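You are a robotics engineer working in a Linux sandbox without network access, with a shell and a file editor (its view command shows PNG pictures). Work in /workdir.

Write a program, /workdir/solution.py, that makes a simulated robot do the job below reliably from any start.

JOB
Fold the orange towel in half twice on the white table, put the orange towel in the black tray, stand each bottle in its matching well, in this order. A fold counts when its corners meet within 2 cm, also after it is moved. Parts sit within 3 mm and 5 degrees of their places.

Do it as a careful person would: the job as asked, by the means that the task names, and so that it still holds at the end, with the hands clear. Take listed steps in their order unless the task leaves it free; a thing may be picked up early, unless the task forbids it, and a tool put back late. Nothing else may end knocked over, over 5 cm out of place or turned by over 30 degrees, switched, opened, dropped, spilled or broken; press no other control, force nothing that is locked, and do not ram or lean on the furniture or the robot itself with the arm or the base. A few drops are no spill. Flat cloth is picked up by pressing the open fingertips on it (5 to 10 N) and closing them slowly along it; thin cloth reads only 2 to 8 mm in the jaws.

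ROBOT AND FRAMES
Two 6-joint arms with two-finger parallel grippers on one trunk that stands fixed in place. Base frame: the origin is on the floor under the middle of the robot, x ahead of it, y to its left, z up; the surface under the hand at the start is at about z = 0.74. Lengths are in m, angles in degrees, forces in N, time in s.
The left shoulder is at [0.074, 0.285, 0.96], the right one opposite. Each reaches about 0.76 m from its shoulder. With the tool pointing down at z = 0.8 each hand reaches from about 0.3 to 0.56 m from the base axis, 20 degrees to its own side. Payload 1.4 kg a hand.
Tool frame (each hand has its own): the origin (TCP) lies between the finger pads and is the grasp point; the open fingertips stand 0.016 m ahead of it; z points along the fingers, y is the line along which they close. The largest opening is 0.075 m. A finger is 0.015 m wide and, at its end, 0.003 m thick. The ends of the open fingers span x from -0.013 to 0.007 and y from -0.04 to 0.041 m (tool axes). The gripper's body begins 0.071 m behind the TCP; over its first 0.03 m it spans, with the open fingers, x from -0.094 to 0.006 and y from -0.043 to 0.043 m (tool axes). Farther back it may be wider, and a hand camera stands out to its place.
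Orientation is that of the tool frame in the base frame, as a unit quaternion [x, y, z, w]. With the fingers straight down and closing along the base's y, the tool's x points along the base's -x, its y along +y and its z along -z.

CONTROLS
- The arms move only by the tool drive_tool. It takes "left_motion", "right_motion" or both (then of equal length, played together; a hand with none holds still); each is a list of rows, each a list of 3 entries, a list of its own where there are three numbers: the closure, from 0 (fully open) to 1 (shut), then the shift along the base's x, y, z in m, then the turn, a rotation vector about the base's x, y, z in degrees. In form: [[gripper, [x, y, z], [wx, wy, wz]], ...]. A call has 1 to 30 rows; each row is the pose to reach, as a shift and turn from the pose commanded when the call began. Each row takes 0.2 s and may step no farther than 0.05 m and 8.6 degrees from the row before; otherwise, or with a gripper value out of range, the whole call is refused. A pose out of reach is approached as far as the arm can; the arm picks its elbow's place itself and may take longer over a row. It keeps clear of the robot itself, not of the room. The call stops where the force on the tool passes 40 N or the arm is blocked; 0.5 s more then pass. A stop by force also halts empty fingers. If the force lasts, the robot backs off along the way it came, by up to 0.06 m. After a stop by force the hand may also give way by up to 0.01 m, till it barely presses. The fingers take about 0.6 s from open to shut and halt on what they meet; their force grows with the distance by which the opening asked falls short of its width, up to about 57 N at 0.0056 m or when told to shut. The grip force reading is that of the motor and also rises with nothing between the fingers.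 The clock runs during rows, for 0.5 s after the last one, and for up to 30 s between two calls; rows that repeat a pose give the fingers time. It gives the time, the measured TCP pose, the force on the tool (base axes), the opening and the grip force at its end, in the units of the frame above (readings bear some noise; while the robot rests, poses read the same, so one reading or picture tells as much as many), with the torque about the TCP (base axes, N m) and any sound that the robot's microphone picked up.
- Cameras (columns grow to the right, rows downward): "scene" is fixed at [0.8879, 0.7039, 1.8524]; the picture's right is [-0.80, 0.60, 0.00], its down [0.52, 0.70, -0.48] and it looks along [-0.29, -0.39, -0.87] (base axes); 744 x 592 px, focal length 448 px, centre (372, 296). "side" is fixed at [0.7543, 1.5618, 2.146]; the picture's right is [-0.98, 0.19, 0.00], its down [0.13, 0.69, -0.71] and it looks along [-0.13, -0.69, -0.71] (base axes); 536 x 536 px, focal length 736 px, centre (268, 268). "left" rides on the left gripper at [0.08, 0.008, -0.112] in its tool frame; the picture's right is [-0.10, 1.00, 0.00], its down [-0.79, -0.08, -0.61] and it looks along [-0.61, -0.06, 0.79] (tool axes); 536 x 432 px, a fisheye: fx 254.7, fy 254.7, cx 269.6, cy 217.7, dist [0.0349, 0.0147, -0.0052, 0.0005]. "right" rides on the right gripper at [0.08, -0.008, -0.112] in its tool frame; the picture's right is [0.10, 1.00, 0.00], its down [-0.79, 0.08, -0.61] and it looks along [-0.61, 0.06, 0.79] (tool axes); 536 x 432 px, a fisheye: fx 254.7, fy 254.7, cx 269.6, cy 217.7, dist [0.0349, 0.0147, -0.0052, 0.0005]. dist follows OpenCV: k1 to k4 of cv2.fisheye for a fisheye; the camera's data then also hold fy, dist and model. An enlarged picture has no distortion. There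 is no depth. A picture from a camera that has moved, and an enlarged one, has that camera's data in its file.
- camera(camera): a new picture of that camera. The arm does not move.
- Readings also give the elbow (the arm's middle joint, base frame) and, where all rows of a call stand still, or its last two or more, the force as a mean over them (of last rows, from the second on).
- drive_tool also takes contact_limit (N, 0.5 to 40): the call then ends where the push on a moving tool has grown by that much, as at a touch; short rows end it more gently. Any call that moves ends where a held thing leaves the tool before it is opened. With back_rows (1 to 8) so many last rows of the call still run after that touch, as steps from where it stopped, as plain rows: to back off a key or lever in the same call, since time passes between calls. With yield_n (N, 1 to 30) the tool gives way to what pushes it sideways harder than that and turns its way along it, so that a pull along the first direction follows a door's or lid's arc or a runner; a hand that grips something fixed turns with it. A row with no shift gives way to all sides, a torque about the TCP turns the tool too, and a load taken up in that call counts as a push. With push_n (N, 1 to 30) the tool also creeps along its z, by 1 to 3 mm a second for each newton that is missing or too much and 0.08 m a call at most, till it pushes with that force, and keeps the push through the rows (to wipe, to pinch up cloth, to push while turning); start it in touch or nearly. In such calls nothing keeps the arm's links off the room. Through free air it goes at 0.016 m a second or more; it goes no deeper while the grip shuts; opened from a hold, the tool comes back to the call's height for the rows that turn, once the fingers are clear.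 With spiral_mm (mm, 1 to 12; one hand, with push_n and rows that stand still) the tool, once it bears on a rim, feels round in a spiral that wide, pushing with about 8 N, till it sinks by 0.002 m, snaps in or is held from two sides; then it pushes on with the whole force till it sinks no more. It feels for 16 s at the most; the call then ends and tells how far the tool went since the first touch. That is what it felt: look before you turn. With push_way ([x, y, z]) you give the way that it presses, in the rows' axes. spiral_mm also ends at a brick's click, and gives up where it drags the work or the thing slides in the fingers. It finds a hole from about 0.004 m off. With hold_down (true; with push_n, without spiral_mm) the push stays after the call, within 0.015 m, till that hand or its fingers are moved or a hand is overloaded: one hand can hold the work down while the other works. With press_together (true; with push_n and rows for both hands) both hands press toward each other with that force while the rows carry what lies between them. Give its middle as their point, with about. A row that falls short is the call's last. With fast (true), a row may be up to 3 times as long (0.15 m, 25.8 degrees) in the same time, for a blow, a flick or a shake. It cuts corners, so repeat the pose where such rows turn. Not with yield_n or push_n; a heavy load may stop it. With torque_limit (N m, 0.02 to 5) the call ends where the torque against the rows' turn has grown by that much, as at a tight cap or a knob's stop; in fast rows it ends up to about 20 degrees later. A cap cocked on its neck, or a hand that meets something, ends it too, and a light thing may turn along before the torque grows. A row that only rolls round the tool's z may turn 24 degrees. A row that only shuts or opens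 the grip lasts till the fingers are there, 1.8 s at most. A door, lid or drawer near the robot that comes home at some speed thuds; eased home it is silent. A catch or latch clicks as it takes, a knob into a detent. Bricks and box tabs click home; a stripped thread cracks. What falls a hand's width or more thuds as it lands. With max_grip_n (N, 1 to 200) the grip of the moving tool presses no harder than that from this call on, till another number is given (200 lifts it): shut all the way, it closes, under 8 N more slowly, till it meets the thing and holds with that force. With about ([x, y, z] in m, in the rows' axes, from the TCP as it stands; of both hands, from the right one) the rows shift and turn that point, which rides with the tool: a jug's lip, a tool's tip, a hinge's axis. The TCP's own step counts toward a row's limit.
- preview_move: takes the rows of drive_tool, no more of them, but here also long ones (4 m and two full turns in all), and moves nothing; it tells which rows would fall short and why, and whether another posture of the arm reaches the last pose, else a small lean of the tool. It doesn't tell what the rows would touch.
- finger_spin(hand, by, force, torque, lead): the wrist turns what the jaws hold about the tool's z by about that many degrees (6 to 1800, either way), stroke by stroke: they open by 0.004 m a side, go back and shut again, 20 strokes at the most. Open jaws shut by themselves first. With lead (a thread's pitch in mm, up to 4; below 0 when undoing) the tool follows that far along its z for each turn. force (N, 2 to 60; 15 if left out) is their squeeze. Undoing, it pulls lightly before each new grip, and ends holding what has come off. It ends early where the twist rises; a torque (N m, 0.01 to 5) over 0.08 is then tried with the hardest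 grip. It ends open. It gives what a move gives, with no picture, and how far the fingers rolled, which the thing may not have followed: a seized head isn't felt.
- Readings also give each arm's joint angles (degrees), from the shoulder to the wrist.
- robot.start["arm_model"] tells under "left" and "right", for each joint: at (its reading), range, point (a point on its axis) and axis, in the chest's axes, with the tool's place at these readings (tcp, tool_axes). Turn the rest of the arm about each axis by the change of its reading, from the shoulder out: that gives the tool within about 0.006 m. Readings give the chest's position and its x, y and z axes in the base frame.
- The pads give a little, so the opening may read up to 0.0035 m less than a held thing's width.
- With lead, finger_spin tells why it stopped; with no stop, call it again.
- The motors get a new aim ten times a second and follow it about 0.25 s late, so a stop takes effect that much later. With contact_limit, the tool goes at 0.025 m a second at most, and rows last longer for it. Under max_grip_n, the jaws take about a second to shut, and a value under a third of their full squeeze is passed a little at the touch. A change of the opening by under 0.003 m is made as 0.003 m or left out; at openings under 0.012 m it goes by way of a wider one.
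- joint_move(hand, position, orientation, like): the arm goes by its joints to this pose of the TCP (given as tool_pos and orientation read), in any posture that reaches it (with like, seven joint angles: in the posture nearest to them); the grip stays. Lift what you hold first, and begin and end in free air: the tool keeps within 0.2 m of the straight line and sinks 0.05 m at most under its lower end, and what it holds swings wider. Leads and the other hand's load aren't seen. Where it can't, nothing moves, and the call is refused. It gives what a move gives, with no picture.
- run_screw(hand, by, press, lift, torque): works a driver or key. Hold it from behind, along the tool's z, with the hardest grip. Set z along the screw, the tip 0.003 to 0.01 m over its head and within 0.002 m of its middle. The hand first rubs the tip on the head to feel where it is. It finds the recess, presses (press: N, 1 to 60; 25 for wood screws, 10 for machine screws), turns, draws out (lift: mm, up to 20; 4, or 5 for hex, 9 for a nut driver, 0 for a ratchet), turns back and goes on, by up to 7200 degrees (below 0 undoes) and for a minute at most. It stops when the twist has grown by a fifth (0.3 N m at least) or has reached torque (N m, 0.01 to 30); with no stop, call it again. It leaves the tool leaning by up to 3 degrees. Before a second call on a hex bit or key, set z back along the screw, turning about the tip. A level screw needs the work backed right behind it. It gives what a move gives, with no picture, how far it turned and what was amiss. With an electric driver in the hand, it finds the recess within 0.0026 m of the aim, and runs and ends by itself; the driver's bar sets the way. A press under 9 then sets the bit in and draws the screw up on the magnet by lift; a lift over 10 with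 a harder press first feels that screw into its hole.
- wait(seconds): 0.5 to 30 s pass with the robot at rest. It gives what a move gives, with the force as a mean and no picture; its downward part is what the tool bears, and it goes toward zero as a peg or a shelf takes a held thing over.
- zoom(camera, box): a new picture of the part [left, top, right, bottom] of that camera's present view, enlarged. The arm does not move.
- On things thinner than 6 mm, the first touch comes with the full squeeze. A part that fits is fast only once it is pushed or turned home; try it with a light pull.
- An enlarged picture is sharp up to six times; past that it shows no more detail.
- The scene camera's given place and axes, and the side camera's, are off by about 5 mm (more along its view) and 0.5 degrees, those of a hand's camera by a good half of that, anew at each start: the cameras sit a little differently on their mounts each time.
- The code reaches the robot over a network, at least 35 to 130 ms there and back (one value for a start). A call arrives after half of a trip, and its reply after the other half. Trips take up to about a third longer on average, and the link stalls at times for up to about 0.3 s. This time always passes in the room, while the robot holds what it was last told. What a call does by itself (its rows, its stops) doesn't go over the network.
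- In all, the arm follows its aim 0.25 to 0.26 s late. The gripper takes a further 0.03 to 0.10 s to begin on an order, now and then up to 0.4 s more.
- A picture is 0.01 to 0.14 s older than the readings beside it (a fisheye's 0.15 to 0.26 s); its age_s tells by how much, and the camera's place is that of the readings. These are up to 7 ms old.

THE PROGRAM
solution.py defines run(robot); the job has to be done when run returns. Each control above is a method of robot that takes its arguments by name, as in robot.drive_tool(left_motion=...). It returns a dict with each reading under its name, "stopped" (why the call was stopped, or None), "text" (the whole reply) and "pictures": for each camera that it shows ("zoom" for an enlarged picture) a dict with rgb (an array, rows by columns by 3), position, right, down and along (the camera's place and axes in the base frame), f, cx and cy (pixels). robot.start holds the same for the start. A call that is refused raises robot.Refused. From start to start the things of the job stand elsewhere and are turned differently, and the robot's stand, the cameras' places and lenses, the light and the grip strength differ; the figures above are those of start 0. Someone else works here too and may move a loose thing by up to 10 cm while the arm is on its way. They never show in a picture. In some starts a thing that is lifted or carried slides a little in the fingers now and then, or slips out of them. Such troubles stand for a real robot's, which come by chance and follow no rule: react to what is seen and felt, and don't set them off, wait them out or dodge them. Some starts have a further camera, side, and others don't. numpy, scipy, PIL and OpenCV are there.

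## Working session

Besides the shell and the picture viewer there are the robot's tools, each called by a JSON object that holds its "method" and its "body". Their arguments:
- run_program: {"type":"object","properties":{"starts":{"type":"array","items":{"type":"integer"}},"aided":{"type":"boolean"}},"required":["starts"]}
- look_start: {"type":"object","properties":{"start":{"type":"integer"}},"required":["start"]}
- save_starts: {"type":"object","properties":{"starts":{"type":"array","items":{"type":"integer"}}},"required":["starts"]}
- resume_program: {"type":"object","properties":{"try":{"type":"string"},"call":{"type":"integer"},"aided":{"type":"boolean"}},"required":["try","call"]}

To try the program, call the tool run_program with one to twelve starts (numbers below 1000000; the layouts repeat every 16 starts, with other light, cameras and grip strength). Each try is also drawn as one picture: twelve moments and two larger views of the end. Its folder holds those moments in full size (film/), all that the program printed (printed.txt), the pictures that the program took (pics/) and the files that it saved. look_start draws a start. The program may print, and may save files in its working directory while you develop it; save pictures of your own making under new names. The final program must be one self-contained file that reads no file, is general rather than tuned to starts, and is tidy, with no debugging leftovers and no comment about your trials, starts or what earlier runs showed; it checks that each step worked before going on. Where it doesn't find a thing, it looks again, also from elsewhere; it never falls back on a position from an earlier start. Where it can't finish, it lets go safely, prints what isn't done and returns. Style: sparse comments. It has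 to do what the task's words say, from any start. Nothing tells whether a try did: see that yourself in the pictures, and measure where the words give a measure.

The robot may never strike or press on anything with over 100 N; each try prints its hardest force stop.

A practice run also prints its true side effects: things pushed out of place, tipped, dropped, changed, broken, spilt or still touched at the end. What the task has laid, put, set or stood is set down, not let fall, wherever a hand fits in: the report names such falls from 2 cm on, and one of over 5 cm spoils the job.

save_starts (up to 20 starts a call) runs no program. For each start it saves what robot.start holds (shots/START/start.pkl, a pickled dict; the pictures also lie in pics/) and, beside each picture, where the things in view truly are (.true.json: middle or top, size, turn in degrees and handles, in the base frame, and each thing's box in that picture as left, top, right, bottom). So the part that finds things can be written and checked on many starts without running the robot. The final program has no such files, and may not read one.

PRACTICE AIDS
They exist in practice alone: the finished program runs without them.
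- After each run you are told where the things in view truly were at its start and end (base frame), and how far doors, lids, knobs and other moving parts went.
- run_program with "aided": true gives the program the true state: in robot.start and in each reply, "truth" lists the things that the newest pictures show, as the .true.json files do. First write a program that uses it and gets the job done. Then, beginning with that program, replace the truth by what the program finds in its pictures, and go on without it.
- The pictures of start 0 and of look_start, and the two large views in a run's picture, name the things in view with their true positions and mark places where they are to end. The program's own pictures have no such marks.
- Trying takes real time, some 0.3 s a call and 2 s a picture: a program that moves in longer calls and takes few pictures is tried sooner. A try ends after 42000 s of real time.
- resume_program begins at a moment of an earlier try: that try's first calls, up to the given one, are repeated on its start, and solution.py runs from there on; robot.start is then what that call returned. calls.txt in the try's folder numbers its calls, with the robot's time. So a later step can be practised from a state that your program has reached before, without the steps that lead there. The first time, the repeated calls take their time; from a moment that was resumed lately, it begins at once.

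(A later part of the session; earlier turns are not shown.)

{"method": "run_program", "body": {"starts": [300,301,302,303,304,305,306,307,308,309,310,311]}}

```text
start 300: the program ran to its end; ended at 30 s after 24 calls; force stops 0; side effects: none; picture: runs/174_start300/film.png
truly, at the start (base frame, m): orange towel middle [0.568, 0.34, 0.758], its own corners [[0.517, 0.393, 0.743], [0.452, 0.284, 0.743], [0.734, 0.286, 0.746], [0.581, 0.444, 0.743]], 36% lying open; white table top [0.65, 0.115, 0.74], turned -90.0 degrees; black tray top [0.47, -0.108, 0.744], turned -90.0 degrees; glaze bottle middle [0.397, -0.325, 0.795], turned 175.0 degrees; polish bottle middle [0.549, -0.28, 0.795], turned -102.0 degrees; sealant bottle middle [0.729, -0.203, 0.79], turned 67.0 degrees; compound bottle middle [0.321, -0.295, 0.79], turned -160.0 degrees; wax bottle middle [0.527, -0.355, 0.785], turned 179.0 degrees; black tray middle [0.47, -0.075, 0.755], turned -90.0 degrees; timing belt middle [0.53, -0.735, 0.751], turned 0.0 degrees
truly, at the end (base frame, m): orange towel middle [0.568, 0.34, 0.758], its own corners [[0.517, 0.393, 0.743], [0.452, 0.284, 0.743], [0.734, 0.286, 0.746], [0.581, 0.444, 0.743]], 36% lying open; white table top [0.65, 0.115, 0.74], turned -90.0 degrees; black tray top [0.47, -0.108, 0.744], turned -90.0 degrees; glaze bottle middle [0.397, -0.325, 0.795], turned 175.0 degrees; polish bottle middle [0.549, -0.28, 0.795], turned -102.0 degrees; sealant bottle middle [0.729, -0.203, 0.79], turned 67.0 degrees; compound bottle middle [0.321, -0.295, 0.79], turned -160.0 degrees; wax bottle middle [0.527, -0.355, 0.785], turned 179.0 degrees
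Stopped: the tray is not to be seen
Not done: fold the towel and put it in the tray; stand the bottles in their wells

start 301: the program ran to its end; ended at 924 s after 575 calls; force stops 0; side effects: none; picture: runs/174_start301/film.png
truly, at the start (base frame, m): orange towel middle [0.463, 0.168, 0.761], its own corners [[0.446, 0.237, 0.743], [0.363, 0.152, 0.743], [0.596, 0.103, 0.743], [0.467, 0.261, 0.757]], 29% lying open; white table top [0.65, 0.015, 0.74], turned -90.0 degrees; black tray top [0.47, -0.208, 0.744], turned -90.0 degrees; glaze bottle middle [0.339, -0.383, 0.795], turned 102.0 degrees; polish bottle middle [0.507, -0.378, 0.795], turned -86.0 degrees; sealant bottle middle [0.317, -0.462, 0.79], turned 25.0 degrees; compound bottle middle [0.4, -0.479, 0.79], turned -57.0 degrees; wax bottle middle [0.639, -0.391, 0.785], turned -43.0 degrees; black tray middle [0.47, -0.175, 0.755], turned -90.0 degrees; timing belt middle [0.53, -0.835, 0.751], turned 0.0 degrees
truly, at the end (base frame, m): orange towel middle [0.478, -0.193, 0.756], its own corners [[0.397, -0.108, 0.767], [0.401, -0.094, 0.759], [0.408, -0.096, 0.754], [0.408, -0.102, 0.747]], 27% lying open; white table top [0.65, 0.015, 0.74], turned -90.0 degrees; black tray top [0.47, -0.208, 0.744], turned -90.0 degrees; glaze bottle middle [0.579, -0.056, 0.799], turned 168.0 degrees; polish bottle middle [0.525, -0.056, 0.799], turned -67.0 degrees; sealant bottle middle [0.47, -0.056, 0.794], turned 55.0 degrees; compound bottle middle [0.415, -0.056, 0.794], turned -35.0 degrees; wax bottle middle [0.362, -0.057, 0.789], turned -23.0 degrees; black tray middle [0.47, -0.175, 0.755], turned -90.0 degrees
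Done.

start 302: the program ran to its end; ended at 918 s after 592 calls; force stops 0; side effects: none; picture: runs/174_start302/film.png
truly, at the start (base frame, m): orange towel middle [0.505, 0.301, 0.761], its own corners [[0.462, 0.36, 0.743], [0.394, 0.252, 0.743], [0.676, 0.253, 0.745], [0.519, 0.42, 0.744]], 30% lying open; white table top [0.65, 0.115, 0.74], turned -90.0 degrees; black tray top [0.47, -0.108, 0.744], turned -90.0 degrees; glaze bottle middle [0.437, -0.388, 0.795], turned -154.0 degrees; polish bottle middle [0.514, -0.387, 0.795], turned -126.0 degrees; sealant bottle middle [0.534, -0.306, 0.79], turned -42.0 degrees; compound bottle middle [0.339, -0.334, 0.79], turned 60.0 degrees; wax bottle middle [0.788, -0.207, 0.785], turned 98.0 degrees; black tray middle [0.47, -0.075, 0.755], turned -90.0 degrees; timing belt middle [0.53, -0.735, 0.751], turned 0.0 degrees
truly, at the end (base frame, m): orange towel middle [0.467, -0.105, 0.757], its own corners [[0.382, -0.01, 0.758], [0.391, -0.019, 0.75], [0.383, -0.032, 0.747], [0.383, -0.019, 0.769]], 26% lying open; white table top [0.65, 0.115, 0.74], turned -90.0 degrees; black tray top [0.47, -0.108, 0.744], turned -90.0 degrees; glaze bottle middle [0.579, 0.045, 0.799], turned -125.0 degrees; polish bottle middle [0.526, 0.045, 0.799], turned -106.0 degrees; sealant bottle middle [0.47, 0.044, 0.794], turned -32.0 degrees; compound bottle middle [0.418, 0.045, 0.794], turned 80.0 degrees; wax bottle middle [0.363, 0.046, 0.789], turned 98.0 degrees
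Done.

start 303: the program ran to its end; ended at 642 s after 453 calls; force stops 0; side effects: none; picture: runs/174_start303/film.png
truly, at the start (base frame, m): orange towel middle [0.442, 0.337, 0.759], its own corners [[0.431, 0.39, 0.743], [0.325, 0.319, 0.743], [0.594, 0.226, 0.747], [0.461, 0.445, 0.745]], 34% lying open; white table top [0.55, 0.115, 0.74], turned -90.0 degrees; black tray top [0.37, -0.108, 0.744], turned -90.0 degrees; glaze bottle middle [0.284, -0.402, 0.795], turned 40.0 degrees; polish bottle middle [0.578, -0.117, 0.795], turned 149.0 degrees; sealant bottle middle [0.736, -0.26, 0.79], turned 174.0 degrees; compound bottle middle [0.405, -0.394, 0.79], turned 57.0 degrees; wax bottle middle [0.394, -0.316, 0.785], turned 118.0 degrees; black tray middle [0.37, -0.075, 0.755], turned -90.0 degrees
truly, at the end (base frame, m): orange towel middle [0.381, -0.096, 0.756], its own corners [[0.312, 0.006, 0.758], [0.31, 0.002, 0.753], [0.312, 0.002, 0.747], [0.313, -0.009, 0.769]], 26% lying open; white table top [0.55, 0.115, 0.74], turned -90.0 degrees; black tray top [0.37, -0.108, 0.744], turned -90.0 degrees; glaze bottle middle [0.478, 0.043, 0.799], turned 149.0 degrees; polish bottle middle [0.423, 0.044, 0.799], turned 139.0 degrees; sealant bottle middle [0.371, 0.044, 0.794], turned 174.0 degrees; compound bottle middle [0.315, 0.044, 0.794], turned 72.0 degrees; wax bottle middle [0.263, 0.044, 0.789], turned -169.0 degrees; timing belt middle [0.43, -0.735, 0.751], turned 0.0 degrees; black tray middle [0.37, -0.075, 0.755], turned -90.0 degrees
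truly, parts that move: brown kit box lid flap turns from 90 (shut) to 0 (open) degrees: 0 at the start, 0 to 0 on the way, 0 at the end
Done.

start 304: the program ran to its end; ended at 748 s after 485 calls; force stops 1, the hardest at 40 N; side effects: none; picture: runs/174_start304/film.png
truly, at the start (base frame, m): orange towel middle [0.423, 0.229, 0.76], its own corners [[0.398, 0.278, 0.743], [0.293, 0.218, 0.743], [0.557, 0.095, 0.746], [0.434, 0.325, 0.747]], 35% lying open; white table top [0.55, 0.065, 0.74], turned -90.0 degrees; black tray top [0.37, -0.158, 0.744], turned -90.0 degrees; glaze bottle middle [0.266, -0.332, 0.795], turned 4.0 degrees; polish bottle middle [0.383, -0.345, 0.795], turned -53.0 degrees; sealant bottle middle [0.661, -0.224, 0.79], turned -32.0 degrees; compound bottle middle [0.274, -0.435, 0.79], turned 103.0 degrees; wax bottle middle [0.682, -0.352, 0.785], turned -171.0 degrees; black tray middle [0.37, -0.125, 0.755], turned -90.0 degrees
truly, at the end (base frame, m): orange towel middle [0.361, -0.146, 0.756], its own corners [[0.275, -0.074, 0.767], [0.27, -0.061, 0.757], [0.271, -0.063, 0.75], [0.269, -0.08, 0.747]], 27% lying open; white table top [0.55, 0.065, 0.74], turned -90.0 degrees; black tray top [0.37, -0.158, 0.744], turned -90.0 degrees; glaze bottle middle [0.478, -0.007, 0.799], turned 105.0 degrees; polish bottle middle [0.424, -0.006, 0.799], turned -3.0 degrees; sealant bottle middle [0.37, -0.006, 0.794], turned -2.0 degrees; compound bottle middle [0.316, -0.007, 0.794], turned 152.0 degrees; wax bottle middle [0.263, -0.005, 0.789], turned -90.0 degrees; black tray middle [0.37, -0.125, 0.755], turned -90.0 degrees
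Done.

start 305: the program ran to its end; ended at 879 s after 576 calls; force stops 0; side effects: none; picture: runs/174_start305/film.png
truly, at the start (base frame, m): orange towel middle [0.506, 0.284, 0.761], its own corners [[0.497, 0.341, 0.743], [0.38, 0.297, 0.743], [0.609, 0.182, 0.745], [0.541, 0.387, 0.744]], 31% lying open; white table top [0.6, 0.065, 0.74], turned -90.0 degrees; black tray top [0.42, -0.158, 0.744], turned -90.0 degrees; glaze bottle middle [0.331, -0.355, 0.795], turned 174.0 degrees; polish bottle middle [0.449, -0.423, 0.795], turned 26.0 degrees; sealant bottle middle [0.375, -0.418, 0.79], turned -113.0 degrees; compound bottle middle [0.449, -0.331, 0.79], turned 153.0 degrees; wax bottle middle [0.698, -0.322, 0.785], turned 121.0 degrees; black tray middle [0.42, -0.125, 0.755], turned -90.0 degrees; timing belt middle [0.48, -0.785, 0.751], turned 0.0 degrees
truly, at the end (base frame, m): orange towel middle [0.424, -0.158, 0.757], its own corners [[0.342, -0.076, 0.767], [0.341, -0.065, 0.761], [0.347, -0.071, 0.749], [0.355, -0.067, 0.747]], 26% lying open; white table top [0.6, 0.065, 0.74], turned -90.0 degrees; black tray top [0.42, -0.158, 0.744], turned -90.0 degrees; glaze bottle middle [0.53, -0.006, 0.799], turned -116.0 degrees; polish bottle middle [0.473, -0.006, 0.799], turned 46.0 degrees; sealant bottle middle [0.42, -0.007, 0.794], turned -93.0 degrees; compound bottle middle [0.365, -0.005, 0.794], turned 143.0 degrees; wax bottle middle [0.314, -0.006, 0.789], turned 172.0 degrees; black tray middle [0.42, -0.125, 0.755], turned -90.0 degrees
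Done.

start 306: the program ran to its end; ended at 918 s after 670 calls; force stops 0; side effects: none; picture: runs/174_start306/film.png
truly, at the start (base frame, m): orange towel middle [0.401, 0.299, 0.761], its own corners [[0.381, 0.376, 0.743], [0.305, 0.28, 0.743], [0.555, 0.202, 0.746], [0.42, 0.399, 0.753]], 31% lying open; white table top [0.5, 0.165, 0.74], turned -90.0 degrees; black tray top [0.32, -0.058, 0.744], turned -90.0 degrees; glaze bottle middle [0.23, -0.24, 0.795], turned -153.0 degrees; polish bottle middle [0.319, -0.304, 0.795], turned 35.0 degrees; sealant bottle middle [0.592, -0.2, 0.79], turned -62.0 degrees; compound bottle middle [0.459, -0.337, 0.79], turned 74.0 degrees; wax bottle middle [0.611, -0.043, 0.785], turned -3.0 degrees; black tray middle [0.32, -0.025, 0.755], turned -90.0 degrees
truly, at the end (base frame, m): orange towel middle [0.321, -0.061, 0.757], its own corners [[0.241, 0.029, 0.761], [0.241, 0.027, 0.755], [0.241, 0.025, 0.749], [0.238, 0.021, 0.768]], 26% lying open; white table top [0.5, 0.165, 0.74], turned -90.0 degrees; black tray top [0.32, -0.058, 0.744], turned -90.0 degrees; glaze bottle middle [0.429, 0.094, 0.799], turned -51.0 degrees; polish bottle middle [0.374, 0.094, 0.799], turned 35.0 degrees; sealant bottle middle [0.32, 0.094, 0.794], turned -78.0 degrees; compound bottle middle [0.267, 0.094, 0.794], turned -106.0 degrees; wax bottle middle [0.214, 0.095, 0.789], turned 137.0 degrees; timing belt middle [0.38, -0.685, 0.751], turned 0.0 degrees; brown kit box lid flap middle [0.335, -0.791, 0.741], turned to 0.0 degrees (shut 90.0, open 0.0)
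truly, parts that move: brown kit box lid flap turns from 90 (shut) to 0 (open) degrees: 0 at the start, 0 to 0 on the way, 0 at the end
Done.

start 307: the program ran to its end; ended at 693 s after 459 calls; force stops 0; side effects: none; picture: runs/174_start307/film.png
truly, at the start (base frame, m): orange towel middle [0.486, 0.254, 0.76], its own corners [[0.396, 0.308, 0.743], [0.38, 0.19, 0.743], [0.67, 0.215, 0.745], [0.472, 0.356, 0.745]], 33% lying open; white table top [0.6, 0.065, 0.74], turned -90.0 degrees; black tray top [0.42, -0.158, 0.744], turned -90.0 degrees; glaze bottle middle [0.506, -0.456, 0.795], turned -60.0 degrees; polish bottle middle [0.4, -0.483, 0.795], turned 138.0 degrees; sealant bottle middle [0.682, -0.286, 0.79], turned 160.0 degrees; compound bottle middle [0.368, -0.352, 0.79], turned 158.0 degrees; wax bottle middle [0.59, -0.333, 0.785], turned 37.0 degrees; black tray middle [0.42, -0.125, 0.755], turned -90.0 degrees
truly, at the end (base frame, m): orange towel middle [0.423, -0.153, 0.756], its own corners [[0.347, -0.058, 0.761], [0.346, -0.059, 0.755], [0.343, -0.062, 0.75], [0.353, -0.064, 0.769]], 26% lying open; white table top [0.6, 0.065, 0.74], turned -90.0 degrees; black tray top [0.417, -0.156, 0.744], turned -90.0 degrees; glaze bottle middle [0.527, -0.004, 0.799], turned -8.0 degrees; polish bottle middle [0.472, -0.004, 0.799], turned 179.0 degrees; sealant bottle middle [0.417, -0.004, 0.794], turned 174.0 degrees; compound bottle middle [0.363, -0.004, 0.794], turned 147.0 degrees; wax bottle middle [0.31, -0.003, 0.789], turned 86.0 degrees; black tray middle [0.417, -0.123, 0.755], turned -90.0 degrees
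truly, parts that move: brown kit box lid flap turns from 90 (shut) to 0 (open) degrees: 0 at the start, 0 to 0 on the way, 0 at the end
Done.

start 308: the program ran to its end; ended at 739 s after 500 calls; force stops 0; side effects: none; picture: runs/174_start308/film.png
truly, at the start (base frame, m): orange towel middle [0.543, 0.241, 0.76], its own corners [[0.516, 0.29, 0.743], [0.416, 0.228, 0.743], [0.679, 0.142, 0.745], [0.58, 0.362, 0.744]], 34% lying open; white table top [0.65, 0.015, 0.74], turned -90.0 degrees; black tray top [0.47, -0.208, 0.744], turned -90.0 degrees; glaze bottle middle [0.37, -0.38, 0.795], turned -150.0 degrees; polish bottle middle [0.534, -0.501, 0.795], turned -34.0 degrees; sealant bottle middle [0.709, -0.353, 0.79], turned -66.0 degrees; compound bottle middle [0.383, -0.514, 0.79], turned -171.0 degrees; wax bottle middle [0.491, -0.424, 0.785], turned 53.0 degrees; black tray middle [0.47, -0.175, 0.755], turned -90.0 degrees; timing belt middle [0.53, -0.835, 0.751], turned 0.0 degrees
truly, at the end (base frame, m): orange towel middle [0.463, -0.213, 0.756], its own corners [[0.37, -0.142, 0.761], [0.372, -0.128, 0.756], [0.371, -0.139, 0.75], [0.37, -0.146, 0.77]], 26% lying open; white table top [0.65, 0.015, 0.74], turned -90.0 degrees; black tray top [0.47, -0.208, 0.744], turned -90.0 degrees; glaze bottle middle [0.579, -0.056, 0.799], turned -110.0 degrees; polish bottle middle [0.524, -0.057, 0.799], turned -14.0 degrees; sealant bottle middle [0.47, -0.055, 0.794], turned -59.0 degrees; compound bottle middle [0.416, -0.057, 0.794], turned -134.0 degrees; wax bottle middle [0.362, -0.056, 0.789], turned 83.0 degrees; black tray middle [0.47, -0.175, 0.755], turned -90.0 degrees
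truly, parts that move: brown kit box lid flap turns from 90 (shut) to 0 (open) degrees: 0 at the start, 0 to 0 on the way, 0 at the end
Done.

start 309: the program ran to its end; ended at 665 s after 443 calls; force stops 0; side effects: none; picture: runs/174_start309/film.png
truly, at the start (base frame, m): orange towel middle [0.368, 0.237, 0.761], its own corners [[0.336, 0.307, 0.743], [0.251, 0.215, 0.743], [0.524, 0.147, 0.746], [0.394, 0.35, 0.746]], 30% lying open; white table top [0.5, 0.015, 0.74], turned -90.0 degrees; black tray top [0.32, -0.208, 0.744], turned -90.0 degrees; glaze bottle middle [0.296, -0.411, 0.795], turned -22.0 degrees; polish bottle middle [0.202, -0.495, 0.795], turned -43.0 degrees; sealant bottle middle [0.614, -0.326, 0.79], turned 104.0 degrees; compound bottle middle [0.535, -0.356, 0.79], turned 24.0 degrees; wax bottle middle [0.464, -0.414, 0.785], turned -93.0 degrees; black tray middle [0.32, -0.175, 0.755], turned -90.0 degrees
truly, at the end (base frame, m): orange towel middle [0.319, -0.193, 0.756], its own corners [[0.233, -0.104, 0.757], [0.237, -0.105, 0.751], [0.235, -0.117, 0.747], [0.239, -0.108, 0.77]], 25% lying open; white table top [0.5, 0.015, 0.74], turned -90.0 degrees; black tray top [0.32, -0.208, 0.744], turned -90.0 degrees; glaze bottle middle [0.427, -0.056, 0.799], turned -32.0 degrees; polish bottle middle [0.373, -0.056, 0.799], turned 7.0 degrees; sealant bottle middle [0.319, -0.055, 0.794], turned 54.0 degrees; compound bottle middle [0.265, -0.056, 0.794], turned 165.0 degrees; wax bottle middle [0.212, -0.054, 0.789], turned 27.0 degrees; black tray middle [0.32, -0.175, 0.755], turned -90.0 degrees
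Done.

start 310: the program ran to its end; ended at 593 s after 422 calls; force stops 0; side effects: none; picture: runs/174_start310/film.png
truly, at the start (base frame, m): orange towel middle [0.469, 0.289, 0.76], its own corners [[0.447, 0.352, 0.743], [0.341, 0.279, 0.743], [0.599, 0.153, 0.746], [0.488, 0.399, 0.746]], 35% lying open; white table top [0.6, 0.065, 0.74], turned -90.0 degrees; black tray top [0.42, -0.158, 0.744], turned -90.0 degrees; glaze bottle middle [0.252, -0.382, 0.795], turned -143.0 degrees; polish bottle middle [0.349, -0.343, 0.795], turned -166.0 degrees; sealant bottle middle [0.665, -0.273, 0.79], turned 138.0 degrees; compound bottle middle [0.419, -0.407, 0.79], turned -111.0 degrees; wax bottle middle [0.562, -0.37, 0.785], turned 127.0 degrees; black tray middle [0.42, -0.125, 0.755], turned -90.0 degrees
truly, at the end (base frame, m): orange towel middle [0.427, -0.15, 0.756], its own corners [[0.349, -0.061, 0.762], [0.348, -0.054, 0.756], [0.346, -0.055, 0.751], [0.349, -0.073, 0.769]], 26% lying open; white table top [0.6, 0.065, 0.74], turned -90.0 degrees; black tray top [0.42, -0.158, 0.744], turned -90.0 degrees; glaze bottle middle [0.529, -0.005, 0.799], turned 167.0 degrees; polish bottle middle [0.474, -0.007, 0.799], turned -155.0 degrees; sealant bottle middle [0.421, -0.005, 0.794], turned 149.0 degrees; compound bottle middle [0.366, -0.007, 0.794], turned -91.0 degrees; wax bottle middle [0.312, -0.006, 0.789], turned 27.0 degrees; black tray middle [0.42, -0.125, 0.755], turned -90.0 degrees
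Done.

start 311: the program ran to its end; ended at 703 s after 488 calls; force stops 0; side effects: none; picture: runs/174_start311/film.png
truly, at the start (base frame, m): orange towel middle [0.398, 0.407, 0.759], its own corners [[0.324, 0.462, 0.743], [0.294, 0.348, 0.743], [0.573, 0.357, 0.745], [0.408, 0.523, 0.743]], 31% lying open; white table top [0.55, 0.115, 0.74], turned -90.0 degrees; black tray top [0.37, -0.108, 0.744], turned -90.0 degrees; glaze bottle middle [0.327, -0.305, 0.795], turned 20.0 degrees; polish bottle middle [0.395, -0.37, 0.795], turned 10.0 degrees; sealant bottle middle [0.257, -0.414, 0.79], turned 83.0 degrees; compound bottle middle [0.481, -0.403, 0.79], turned 16.0 degrees; wax bottle middle [0.638, -0.307, 0.785], turned 86.0 degrees; black tray middle [0.37, -0.075, 0.755], turned -90.0 degrees
truly, at the end (base frame, m): orange towel middle [0.371, -0.091, 0.756], its own corners [[0.292, 0.004, 0.757], [0.289, 0.001, 0.752], [0.292, -0.009, 0.747], [0.292, -0.008, 0.769]], 26% lying open; white table top [0.55, 0.115, 0.74], turned -90.0 degrees; black tray top [0.37, -0.108, 0.744], turned -90.0 degrees; glaze bottle middle [0.478, 0.044, 0.799], turned 30.0 degrees; polish bottle middle [0.424, 0.044, 0.799], turned 20.0 degrees; sealant bottle middle [0.369, 0.044, 0.794], turned 163.0 degrees; compound bottle middle [0.317, 0.044, 0.794], turned 27.0 degrees; wax bottle middle [0.264, 0.046, 0.789], turned 166.0 degrees; timing belt middle [0.43, -0.735, 0.751], turned 0.0 degrees; black tray middle [0.37, -0.075, 0.755], turned -90.0 degrees
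truly, parts that move: brown kit box lid flap turns from 90 (shut) to 0 (open) degrees: 0 at the start, 0 to 0 on the way, 0 at the end
Done.
```

```bash
cd /workdir; ls runs/174_start300 runs/174_start300/pics; cat runs/174_start300/calls.txt | cut -c1-150 | head -30; sed -n '/^class Tray/,/^class Table/p' src/c_things.py; cat dev/p.py
```

```text
runs/174_start300:
calls.txt
film
film.png
pics
printed.txt
solution.py

runs/174_start300/pics:
000_left.json
000_left.png
000_right.json
000_right.png
000_scene.json
000_scene.png
000_side.json
000_side.png
005_right.json
005_right.png
008_right.json
008_right.png
012_right.json
012_right.png
015_right.json
015_right.png
019_right.json
019_right.png
022_right.json
022_right.png
026_right.json
026_right.png
1 2.2 s drive_tool
2 4.7 s drive_tool
3 5.8 s wait
4 5.9 s camera
5 7.9 s drive_tool
6 8.9 s wait
7 9.0 s camera
8 11.2 s drive_tool
9 12.3 s wait
10 12.4 s camera
11 14.3 s drive_tool
12 15.4 s wait
13 15.5 s camera
14 17.6 s drive_tool
15 18.7 s wait
16 18.8 s camera
17 21.1 s drive_tool
18 22.2 s wait
19 22.2 s camera
20 25.1 s drive_tool
21 26.2 s wait
22 26.2 s camera
23 29.5 s drive_tool
24 30.3 s drive_tool
class Tray:
    """The tray: its middle at the height of the rim, its turn and the colours of its wells."""

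    def __init__(self, middle, yaw, colours=None):
        self.middle, self.rot, self.colours = middle, turn(UP, yaw), colours

    @classmethod
    def find(cls, view, colours=None):
        """Finds the whole tray in a picture, leaning by as much as the camera is out of true."""
        black = view.tint('black')
        vivid = np.max([view.tint(name) for name in SIZES if name != 'white'], 0)
        rings = cv2.GaussianBlur(0.5 * (1 - black) + 1.5 * cv2.dilate(vivid, np.ones((5, 5))), (0, 0), 2)
        wells = np.array([[(i - 2) * WELL_PITCH + x, WELL_ROW + y, 0] for i in range(5) for x, y in 0.022 * way(np.arange(0, 360, 90))])
        best = (0.0, None, None)
        for yaw, rise in itertools.product(range(-15, 16, 5), (-0.03, 0, 0.03)):
            rot, places = turn(UP, yaw), at(lattice((0.18, -0.36), (0.64, 0.16), 0.009), TABLE + RIM + rise)
            score = view.match([(1, black, at(box_rim(TRAY_HALF - 0.008), 0) @ rot.T), (1, rings, wells @ rot.T),
                                (-1, black, at(box_rim(TRAY_HALF + 0.016), -RIM / 2) @ rot.T)], places)
            best = max(best, (score.max(), places.reshape(-1, 3)[score.argmax()], yaw), key=lambda b: b[0])
        if best[0] < 0.6:
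            return None
        tray = cls(best[1], best[2], colours)
        for spread in (0.02, 0.015, 0.008):
            tray.refine(view, tray.sides(view), spread, 0.04)
        if colours is None:
            circles = [tray.circle(i, 0.023, 0, np.arange(0, 360, 15)) for i in range(5)]
            tints = {name: view.sample(view.tint(name), circles).mean(1) for name in SIZES}
            tray.colours = max(itertools.permutations(SIZES), key=lambda order: sum(tints[n][i] for i, n in enumerate(order)))
            if min(tints[n][i] for i, n in enumerate(tray.colours)) < 0.2:
                return None
        whole = tray.refine(view, tray.sides(view) + tray.rings(), 0.004, 0.02) > 0.7
        return tray if whole or colours and tray.refine(view, tray.sides(view), 0.002, 0.01) > 0.75 else None

    def levelled(self):
        return Tray(at(self.middle, TABLE + RIM), heading(self.rot[:, 0]), self.colours)

    @property
    def outline(self):
        return at(self.middle[:2] + box_rim(TRAY_HALF, 3), TABLE + RIM)

    def place(self, x, y, z=0.0):
        return self.middle + self.rot @ [x, y, z]

    def well(self, colour):
        return self.place((self.colours.index(colour) - 2) * WELL_PITCH, WELL_ROW)

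    def circle(self, i, radius, z, angles):
        return self.place((i - 2) * WELL_PITCH, WELL_ROW) + at(radius * way(angles), z) @ self.rot.T

    def rings(self):
        angles, lines = np.linspace(0, 360, 25), []
        for name in SIZES:
            i, radius = self.colours.index(name), SIZES[name][0]
            lines += [(self.circle(i, radius + 0.0053, 0, angles), 1), (self.circle(i, radius + 0.001, -0.002, -angles), 1)]
        return lines

    def sides(self, view):
        ends = box_rim(TRAY_HALF, 1)
        eye = (view.pos - self.middle) @ self.rot[:, :2]
        return [(self.middle + at(np.linspace(a, b, 25)[1:-1], -RIM * ((eye - a) @ (a + b) > 0)) @ self.rot.T, -1)
                for a, b in zip(ends, np.roll(ends, -1, 0))]

    def shift_to(self, view, reach, seated):
        """Moves the tray to where the picture best shows the colours of its wells, or the bottles that stand in them."""
        shifts, angles = at(lattice((-reach, -reach), (reach, reach), 0.002), 0).reshape(-1, 3), np.arange(0, 360, 30)
        parts = [(weight, image, bottle.foot + points[0]) for bottle in seated
                 for weight, image, points in bottle.pattern(view, bottle.foot[None], UP, WELL_DEPTH)]
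        for name in set(SIZES) - {bottle.colour for bottle in seated}:
            i, tint, radius = self.colours.index(name), view.tint(name), SIZES[name][0]
            parts += [(1, tint, self.circle(i, radius + 0.003, 0, angles)), (-0.5, tint, self.circle(i, radius + 0.012, 0.01, angles))]
        self.middle = self.middle + shifts[(view.match(parts, shifts) - 2 * np.linalg.norm(shifts, axis=1)).argmax()]

    def refine(self, view, lines, spread, lean):
        """Fits some of the tray's lines to the picture and gives the share of them that was found."""
        if not lines:
            return 0.0
        pivot = np.concatenate([points for points, _ in lines]).mean(0)
        moved = lambda p, x: (p - pivot) @ cv2.Rodrigues(x[3:])[0].T + pivot + x[:3]
        x, found = view.fit(lambda x: [(moved(p, x), sign) for p, sign in lines], [spread] * 3 + [lean, lean, max(lean, 0.02)])
        if found > 0.5:
            self.middle, self.rot = moved(self.middle, x), cv2.Rodrigues(x[3:])[0] @ self.rot
        return found

    def hide_wells(self, view):
        """Marks what the side with the wells may cover."""
        for x in np.arange(-TRAY_HALF[0], TRAY_HALF[0] - 0.01, 0.02):
            view.hide(np.array([self.place(x + dx, y) for dx in (0, 0.02) for y in (WELL_ROW, TRAY_HALF[1])]), 0.01)
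        return view

    def gap(self, points):
        """Level distance of points from the tray, below zero within it."""
        return (np.abs((at(points, 0) - self.middle) @ self.rot[:, :2]) - TRAY_HALF).max(-1)


class Bottle:
    """A bottle: the middle of its foot and the way from there to its cap."""

    def __init__(self, colour, foot=None, axis=UP):
        self.colour, self.foot, self.axis = colour, foot, axis
        self.radius, self.height = SIZES[colour]

    @property
    def upright(self):
        return self.axis[2] > 0.9

    @property
    def frame(self):
        return swing(UP, self.axis) if self.upright else turn(UP, heading(self.axis)) @ turn([0, 1, 0], math.degrees(math.acos(self.axis[2])))

    def point(self, height):
        return self.foot + self.axis * height

    def grip(self, height):
        return self.point(height) + UP * 0.003 * (not self.upright)

    def settled(self, propped):
        """The same bottle squared to the table, unless something may prop it up."""
        if self.axis[2] > (0.998 if propped else 0.9):
            return Bottle(self.colour, self.foot if propped else at(self.foot, TABLE))
        return self if propped else Bottle(self.colour, at(self.foot, TABLE + self.radius), unit(at(self.axis, 0)))

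    @staticmethod
    def around(view, foot, axis, radius, heights, angles):
        """Points round the axis, angles counting from the side that faces the camera."""
        rel = view.pos - foot
        front = unit(rel - (rel @ axis)[..., None] * axis)[..., None, :]
        heights, angles = (a.reshape(-1, 1) for a in np.broadcast_arrays(np.array(heights), np.radians(angles)))
        return heights * axis + radius * (np.cos(angles) * front + np.sin(angles) * np.cross(axis, front))

    def hull(self, view):
        angles = np.arange(0, 360, 30)
        return self.foot + np.concatenate([self.around(view, self.foot, self.axis, r, z, angles) for r, z in
                                           ((self.radius, 0), (self.radius, self.height - NECK), (CAP_RADIUS, self.height))])

    def outline(self, view, foot, axis, sunk=0.0):
        rel = view.pos - foot
        away = np.linalg.norm(np.cross(rel, axis))
        body, cap = (math.degrees(math.acos(min(0.9, r / away))) for r in (self.radius, CAP_RADIUS))
        r, top, neck, span = self.radius, self.height, self.height - CAP_HEIGHT, np.linspace
        shaft = span(sunk + 0.003, top - NECK - 0.002, 9)
        lines = [(r, shaft, body, 0), (r, shaft, -body, 0), (r, top - NECK, span(-body, body, 7), 0),
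                 (CAP_RADIUS, span(neck, top, 6), cap, -1), (CAP_RADIUS, span(top, neck, 6), -cap, -1),
                 (CAP_RADIUS, top, span(cap, 360 - cap if rel @ axis > top else -cap, 11), -1),
                 (CAP_RADIUS, neck, span(-cap, cap, 9), -1)]
        if not sunk:
            lines.append((r, 0, span(-body, body if rel @ axis > 0 else body - 360, 13), 0))
        return [(foot + self.around(view, foot, axis, *line[:3]), line[3]) for line in lines]

    def pattern(self, view, feet, axis, sunk=0.0):
        """The coloured shaft, the black cap and what sets them off, for the bottle with its foot at each of these places."""
        black, tint = view.tint('black'), cv2.morphologyEx(view.tint(self.colour), cv2.MORPH_CLOSE, np.ones((7, 7)))
        ring = lambda *args: self.around(view, feet, axis, *args)
        shaft, top = np.linspace(sunk + 0.012, self.height - NECK + 0.003, 4)[:, None], self.height
        return [(1, tint, ring(self.radius * 0.85, shaft, [-45, 0, 45])),
                (1, black, ring(CAP_RADIUS * 0.7, [[top - 0.014], [top - 0.003]], [-80, 0, 80])),
                (-0.8, black, ring(CAP_RADIUS * 1.6, [top - 0.012, top - 0.012, top + 0.008, top + 0.008], [90, -90, 150, -150])),
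                (-0.1 if self.colour == 'white' else -0.5, tint, ring(self.radius * 1.4, shaft, [-90, 90]))]

    def shows(self, view, sunk=0.0):
        """How fully both shaft and cap are seen in their colours; a lying cap mirrors what is round it."""
        feet = self.foot[None]
        shaft, cap = (view.match([part], feet, 0.35)[0] for part in self.pattern(view, feet, self.axis, sunk)[:2])
        return min(shaft, cap + 0.35 * (not self.upright and self.colour != 'white'))

    def search(self, view, places, axes=(UP,)):
        """Yields the matches among these places with their scores, the best first."""
        places = places.reshape(-1, 3)
        feet = [places + UP * self.radius * (1 - axis[2]) - at(axis, 0) * self.height / 2 for axis in axes]
        scores = np.array([view.match(self.pattern(view, foot, axis), foot) for foot, axis in zip(feet, axes)])
        while scores.max() > 0:
            i, j = np.unravel_index(scores.argmax(), scores.shape)
            yield scores[i, j], Bottle(self.colour, feet[i][j], axes[i])
            scores[:, np.linalg.norm(places - places[j], axis=1) < 0.03] = 0

    def refine(self, view, spread=0.005, lean=0.02, sunk=0.0):
        """Fits the outline to the picture and gives the share of it that was found."""
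        across = unit(np.cross(self.axis, view.pos - self.foot))
        middle = self.point(self.height / 2)

        def pose(x):
            axis = unit(self.axis + x[3] * across + x[4] * np.cross(self.axis, across))
            return middle + x[:3] - axis * self.height / 2, axis

        return self._fit(view, pose, [spread, spread, min(spread, 0.005 + lean / 30), lean, lean], sunk)

    def refine_held(self, view, pos, rot, slack):
        """As refine, for a bottle that can only slide between the pads and swivel on them."""
        def pose(x):
            swivel = cv2.Rodrigues(rot @ [x[3], x[4], 0])[0]
            return pos + swivel @ (self.point(x[2]) - pos) + rot @ [x[0], x[1], 0], swivel @ self.axis

        return self._fit(view, pose, [0.001 + 0.0003 * slack, 0.002, 0.0015 * slack, 0.004, 0.007 * slack ** 1.6])

    def _fit(self, view, pose, spreads, sunk=0.0):
        x, found = view.fit(lambda x: self.outline(view, *pose(x), sunk), spreads)
        if found > 0.5:
            self.foot, self.axis = pose(x)
        return found

    def gap(self, points):
        """Distance of points from the bottle's surface."""
        rel = points - self.foot
        along = rel @ self.axis
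        out = np.linalg.norm(rel - along[..., None] * self.axis, axis=-1)
        gaps = [np.hypot(np.maximum(out - r, 0), np.maximum(np.maximum(along - top, -along), 0)) + np.minimum(np.maximum(out - r, along - top), 0)
                for r, top in ((self.radius, self.height - NECK + 0.004), (CAP_RADIUS, self.height))]
        return np.minimum(*gaps)


# p.py cols width RUN:START n n a-b ... : montage of pictures by ordinal
exec(open('/workdir/dev/off.py').read())
ims=[]
for a in sys.argv[3:]:
    if ':' in a: P,name=pics(a),a; continue
    r=[int(v) for v in a.split('-')]
    for n in range(r[0],min(r[-1]+1,len(P))):
        im=np.ascontiguousarray(cv2.imread(P[n])[...,::-1]); w=int(sys.argv[2])
        im=cv2.resize(im,(w,im.shape[0]*w//im.shape[1]),interpolation=cv2.INTER_AREA)
        cv2.putText(im,f'{name} p{n}',(3,14),0,.5,(0,255,255),1); ims.append(im)
save(ims,int(sys.argv[1]))
```

```bash
cd /workdir && cat src/b_view.py; sed -n 1,25p src/c_things.py
```

```text
HUES = {'orange': (19, 11, 0.42), 'red': (358, 12, 0.38), 'yellow': (44, 13, 0.4), 'green': (125, 45, 0.26), 'blue': (220, 30, 0.3)}


def balance(rgb):
    """Colour of white in a picture, from its brighter, pale pixels."""
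    p = rgb.reshape(-1, 3)[::5].astype(float)
    top = p.max(1)
    p = p[(p.min(1) > 0.55 * top) & (top < 250)]
    level = p.mean(1)
    return np.median(p[level >= np.percentile(level, 60)], 0)


class View:
    """A picture of a hand's fisheye camera."""

    def __init__(self, pic, white):
        self.pos = np.array(pic['position'], float)
        self.rot = Rot.from_matrix(np.array([pic['right'], pic['down'], pic['along']], float).T).as_matrix()
        self.f, self.c = float(pic['f']), np.array([pic['cx'], pic['cy']], float) - 0.5
        self.k = np.array(pic['dist'], float)
        self.rgb = cv2.GaussianBlur((pic['rgb'] / white).astype(np.float32), (0, 0), 0.7)
        self.hsv = cv2.cvtColor(self.rgb, cv2.COLOR_RGB2HSV)
        rows, cols = self.rgb.shape[:2]
        self.clear = np.zeros((rows, cols), np.uint8)
        self.clear[2:-2, 2:-2] = 1
        self.clear[np.linalg.norm(lattice((0, 0), (cols, rows), 1) - self.c, axis=-1) > 1.08 * self.f] = 0
        self.field = self.clear.copy()

    def _bent(self, t):
        k = self.k
        return t * (1 + t * t * (k[0] + t * t * (k[1] + t * t * (k[2] + t * t * k[3]))))

    def project(self, points):
        p = (np.asarray(points, float) - self.pos) @ self.rot
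        r = np.hypot(p[..., :1], p[..., 1:2]) + 1e-12
        return self.c + self.f * p[..., :2] / r * self._bent(np.minimum(np.arctan2(r, p[..., 2:]), 1.7))

    def hide(self, points, rim=0.02):
        """Marks the hull of these points as covered."""
        hull = cv2.convexHull(self.project(points).round().astype(np.int32))
        cv2.fillConvexPoly(self.clear, hull, 0)
        cv2.polylines(self.clear, [hull], True, 0, max(1, int(2 * rim * self.f)))

    def anew(self, bare=False):
        """The same picture with a mask of its own; a bare one has nothing marked as covered."""
        view = copy.copy(self)
        view.clear = (self.field if bare else self.clear).copy()
        return view

    def uncovered(self, lines):
        """The stretches of these lines that are not marked as covered."""
        return [(run[1:], sign) for points, sign in lines
                for run in np.split(points, np.flatnonzero(self.sample(self.clear, points) < 0.99)) if len(run) > 2]

    def pick(self, image, pixels):
        u = np.asarray(pixels, np.float32)
        flat = u.reshape(-1, u.shape[-2], 2)
        out = cv2.remap(image.astype(np.float32), flat[..., 0], flat[..., 1], cv2.INTER_LINEAR)
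        return out.reshape(u.shape[:-1] + image.shape[2:])

    def sample(self, image, points):
        return self.pick(image, self.project(points))

    def tint(self, name):
        """How well each pixel matches a colour, from 0 to 1."""
        hue, colour, light = np.moveaxis(self.hsv, -1, 0)
        if name == 'black':
            return ramp(light, 0.42, 0.28) * ramp(colour * light, 0.16, 0.1)
        if name == 'white':
            return ramp(light, 0.3, 0.45) * ramp(colour, 0.36, 0.24)
        middle, span, vivid = HUES[name]
        if name == 'orange':
            vivid = vivid - 0.12 * ramp(light, 0.8, 1.05)
        return ramp(np.abs(wrap(hue - middle)), span + 2, span - 2) * ramp(colour, vivid - 0.08, vivid + 0.08) * ramp(light, 0.08, 0.16)

    def match(self, parts, places, least=0.7):
        """Score of a pattern at each place; a part is (weight, image, points as seen from the place)."""
        score = 0.0
        for weight, image, points in parts:
            u = self.project(places[..., None, :] + points)
            seen = self.pick(self.clear, u)
            score = score + weight * (self.pick(image, u) * seen).sum(-1) / np.maximum(seen.sum(-1), least * seen.shape[-1])
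        return score

    def fit(self, outline, spread):
        """Parameters that lay a model's lines on the picture's edges, and the share that found an edge.

        outline(parameters) lists (points, sign): the left of the line is brighter (1), darker (-1) or just other (0).
        """
        spread = np.asarray(spread, float)
        logs = np.log(self.rgb + 0.08)
        draws = np.random.default_rng(0).standard_normal((900, len(spread)))

        def trace(z):
            lines = [(self.project(points), sign) for points, sign in outline(z * spread)]
            return (np.concatenate([(u[1:] + u[:-1]) / 2 for u, _ in lines]),
                    np.concatenate([unit(np.diff(u, axis=0)) @ [[0, -1], [1, 0]] for u, _ in lines]),
                    np.concatenate([[sign] * (len(u) - 1) for u, sign in lines]))

        z, width = np.zeros(len(spread)), 1.2
        pixel = max(1.0, self.f / 450)
        for _ in range(2):
            u, normal, sign = trace(z)
            slope = np.stack([((trace(z + 0.05 * e)[0] - u) * normal).sum(1) / 0.05 for e in np.eye(len(z))]) / pixel
            seen = self.pick(self.clear, u) > 0.99
            if seen.sum() < 10:
                return z * spread, 0.0
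            u, normal, sign, slope = u[seen], normal[seen], sign[seen], slope[:, seen]
            reach = int(np.clip(2.5 * width * np.linalg.norm(slope, axis=0).max(), 6, 45))
            ticks = np.arange(-reach, reach + 0.1, 0.5)
            line = u[:, None] + pixel * ticks[:, None] * normal[:, None]
            step = pixel * normal[:, None]
            ahead, behind = self.pick(logs, line + step), self.pick(logs, line - step)
            change = np.where(sign[:, None] == 0, np.linalg.norm(ahead - behind, axis=-1),
                              sign[:, None] * (ahead.max(-1) - behind.max(-1)))
            edges = np.maximum(change, 0) / (np.abs(change) + 0.2) * self.pick(self.clear, line)
            mean, scatter = z.copy(), np.eye(len(z)) * width
            for _ in range(7):
                tries = mean + draws @ scatter
                shifts = (tries - z) @ slope
                blur = max(0.4, 0.3 * shifts.std(0).mean())
                soft = (edges[:, None] * np.exp(-0.5 * ((ticks[:, None] - ticks) / blur) ** 2)).max(-1)
                found = soft[np.arange(len(u)), np.clip(np.round(2 * (shifts + reach)).astype(int), 0, len(ticks) - 1)]
                best = np.argsort(0.5 * (tries ** 2).sum(1) - 100 * found.mean(1))[:40]
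                mean = tries[best].mean(0)
                scatter = 1.3 * np.linalg.cholesky(np.cov(tries[best].T).reshape(len(z), -1) + 1e-6 * np.eye(len(z))).T
            z, width = mean, 0.5
        return z * spread, float((found[best[0]] > 0.25).mean())


SIZES = {'green': (0.021, 0.09), 'yellow': (0.020, 0.10), 'blue': (0.018, 0.10), 'red': (0.020, 0.11), 'white': (0.021, 0.11)}
CAP_RADIUS, CAP_HEIGHT, NECK = 0.0127, 0.022, 0.034
TRAY_HALF, RIM, WELL_DEPTH = np.array([0.14, 0.155]), 0.03, 0.026
WELL_PITCH, WELL_ROW, BAY, BAY_HALF = 0.0536, 0.119, -0.033, np.array([0.134, 0.116])
SIDE = 0.357


def hide_hand(view, pos, rot, width):
    for side in (1, -1):
        view.hide(pos + ((FINGER + [0, width / 2, 0]) * [1, side, 1]) @ rot.T, 0.03)
    view.hide(pos + np.array([[0.006, y, z] for y in (-0.055, 0.055) for z in (-0.058, -0.08, -0.11, -0.14)]) @ rot.T)


def hide_plate(view):
    for y in np.arange(-PLATE[1], PLATE[1], 0.04):
        strip = np.array([[x, y + dy, PLATE[2]] for x in np.linspace(0, PLATE[0], 9) for dy in (0, 0.04)])
        strip = strip[unit(strip - view.pos) @ view.rot[:, 2] > 0.2]
        if len(strip) > 2:
            view.hide(strip, 0.005)


def box_rim(half, count=6):
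    ends = half * np.array([[1, 1], [-1, 1], [-1, -1], [1, -1], [1, 1]])
    return np.concatenate([np.linspace(a, b, count, endpoint=False) for a, b in zip(ends, ends[1:])])
```

```bash
cd /workdir && cat dev/off.py; python3 - <<'E'
import cv2,numpy as np,glob
P=sorted(glob.glob('/workdir/runs/174_start300/pics/*_right.png'))[1:5]+['/workdir/runs/174_start300/pics/000_left.png',sorted(glob.glob('/workdir/runs/173_start268/pics/*_right.png'))[1]]
I=[cv2.resize(cv2.imread(p),(536,432)) for p in P]
cv2.imwrite('/tmp/m.png',np.vstack([np.hstack(I[:3]),np.hstack(I[3:])]))
E
sed -n '/def look/,/def overlook/p' src/d_arm.py; grep -n 'white' src/d_arm.py
```

```text
import sys,json,glob,os,pickle,time
exec(''.join(open(f).read() for f in sorted(glob.glob('/workdir/src/[a-h]*.py'))))
np.set_printoptions(precision=4,suppress=True,linewidth=200)
def pic_of(f):
    j=json.load(open(f[:-4]+'.json')); j['rgb']=cv2.imread(f)[...,::-1]; return j
def tool_of(pic,hand):
    s=1 if hand=='right' else -1
    r,a=unit([0.10*s,1.0,0]),unit([-0.61,0.06*s,0.79]); a=unit(a-r*(a@r)); M=np.array([r,np.cross(a,r),a]).T
    R=np.array([pic['right'],pic['down'],pic['along']]).T@M.T
    return np.array(pic['position'])-R@[.08,-.008*s,-.112],R
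def load(f,hand='right',width=.075):
    if not os.path.exists(os.path.dirname(f)+f'/000_{hand}.png'):
        import shutil; [shutil.copy(g,os.path.dirname(f)) for g in glob.glob(sorted(glob.glob('/workdir/runs/*_start'+f.split('_start')[-1].split('/')[0]+f'/pics/000_{hand}.png'))[0][:-4]+'.*')]
    p=pic_of(f); v=View(p,balance(pic_of(os.path.dirname(f)+f'/000_{hand}.png')['rgb'])); v.raw=np.ascontiguousarray(p['rgb'])
    v.tcp,v.R=tool_of(p,hand)
    if 'hide_hand' in globals(): hide_hand(v,v.tcp,v.R,width)
    return v
def draw(v,lines,im=None,col=(0,255,255),k=1):
    im=cv2.resize(v.raw,None,fx=k,fy=k,interpolation=cv2.INTER_CUBIC) if im is None else im
    for p,s in lines: cv2.polylines(im,[(((v.project(p)+.5)*k-.5)*8).astype(np.int32)],False,col,1,cv2.LINE_AA,3)
    return im
def save(ims,cols,w=None,out='/tmp/m.png'):
    w=w or ims[0].shape[1]; ims=[cv2.resize(i,(w,int(i.shape[0]*w/i.shape[1])),interpolation=cv2.INTER_AREA) for i in ims]
    h=max(i.shape[0] for i in ims); ims=[np.pad(i,((0,h-i.shape[0]),(0,0),(0,0))) for i in ims]
    ims+=[ims[0]*0]*(-len(ims)%cols)
    cv2.imwrite(out,np.vstack([np.hstack(ims[k:k+cols]) for k in range(0,len(ims),cols)])[...,::-1])
def pics(d):
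    d=d if '/' in d else glob.glob(f'/workdir/runs/{d.replace(":","_start")}')[0]
    P=sorted([f for f in glob.glob(d+'/pics/*.png') if '/000_' not in f],key=lambda f:int(os.path.basename(f).split('_')[0]))
    import re; n=int(re.findall(r'^\[\d+ p(\d+)\]',open(d+'/log.txt').read(),re.M)[-1]) if os.path.exists(d+'/log.txt') else len(P)
    return [None]+P[max(0,len(P)-n):]
LOG=lambda *a: None
def calibrated(f,s,hand='right',width=.075):
    """A saved picture as a View in the calibrated frame."""
    v=load(f,hand,width); arms,tray=pickle.load(open(f'/workdir/dev/starts/{s}_cal.pkl','rb')); st=pickle.load(open(f'/workdir/dev/starts/{s}.pkl','rb'))
    k=Kinematics(st['arm_model'][hand],np.array([0,0,.96])); p,R=k.offset_pose(v.tcp,v.R,arms[hand][0])
    v.pos,v.rot,v.tcp,v.R=p+R@((v.pos-v.tcp)@v.R+arms[hand][1]),R@v.R.T@v.rot,p,R
    v.tray=Tray(tray['middle'],0); vars(v.tray).update(tray)
    return v
    def look(self):
        self.rig.wait()
        pic = self.rig.robot.camera(camera=self.hand)['pictures'][self.hand]
        view, (pos, rot) = View(pic, self.white), self.read
        view.pos, view.rot = self.pos + self.rot @ ((view.pos - pos) @ rot + self.mount), self.rot @ rot.T @ view.rot
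        if self.width > MAX_OPEN - 0.002 and self.calibrated < 0.92:
            self.calibrate(view)
        hide_hand(view, self.pos, self.rot, self.width)
        hide_plate(view)
        return view

    @staticmethod
    def coverage(points, pos, rot):
        """The share of these points that the camera sees past the fingers from a pose."""
        rays = unit((points - pos) @ rot - CAMERA)
        ahead = np.degrees(np.arctan2(-rays[:, 0], rays[:, 2]))
        return (ramp(ahead, -10, -4) * ramp(ahead, np.where(np.abs(rays[:, 1]) < 0.17, 48, 32), 26) * (np.abs(rays[:, 1]) < 0.7)).mean()

    def overlook(self, points):
70:        self.white, self.floor = balance(start['pictures'][hand]['rgb']), TABLE
199:        view, (pos, rot) = View(pic, self.white), self.read
```

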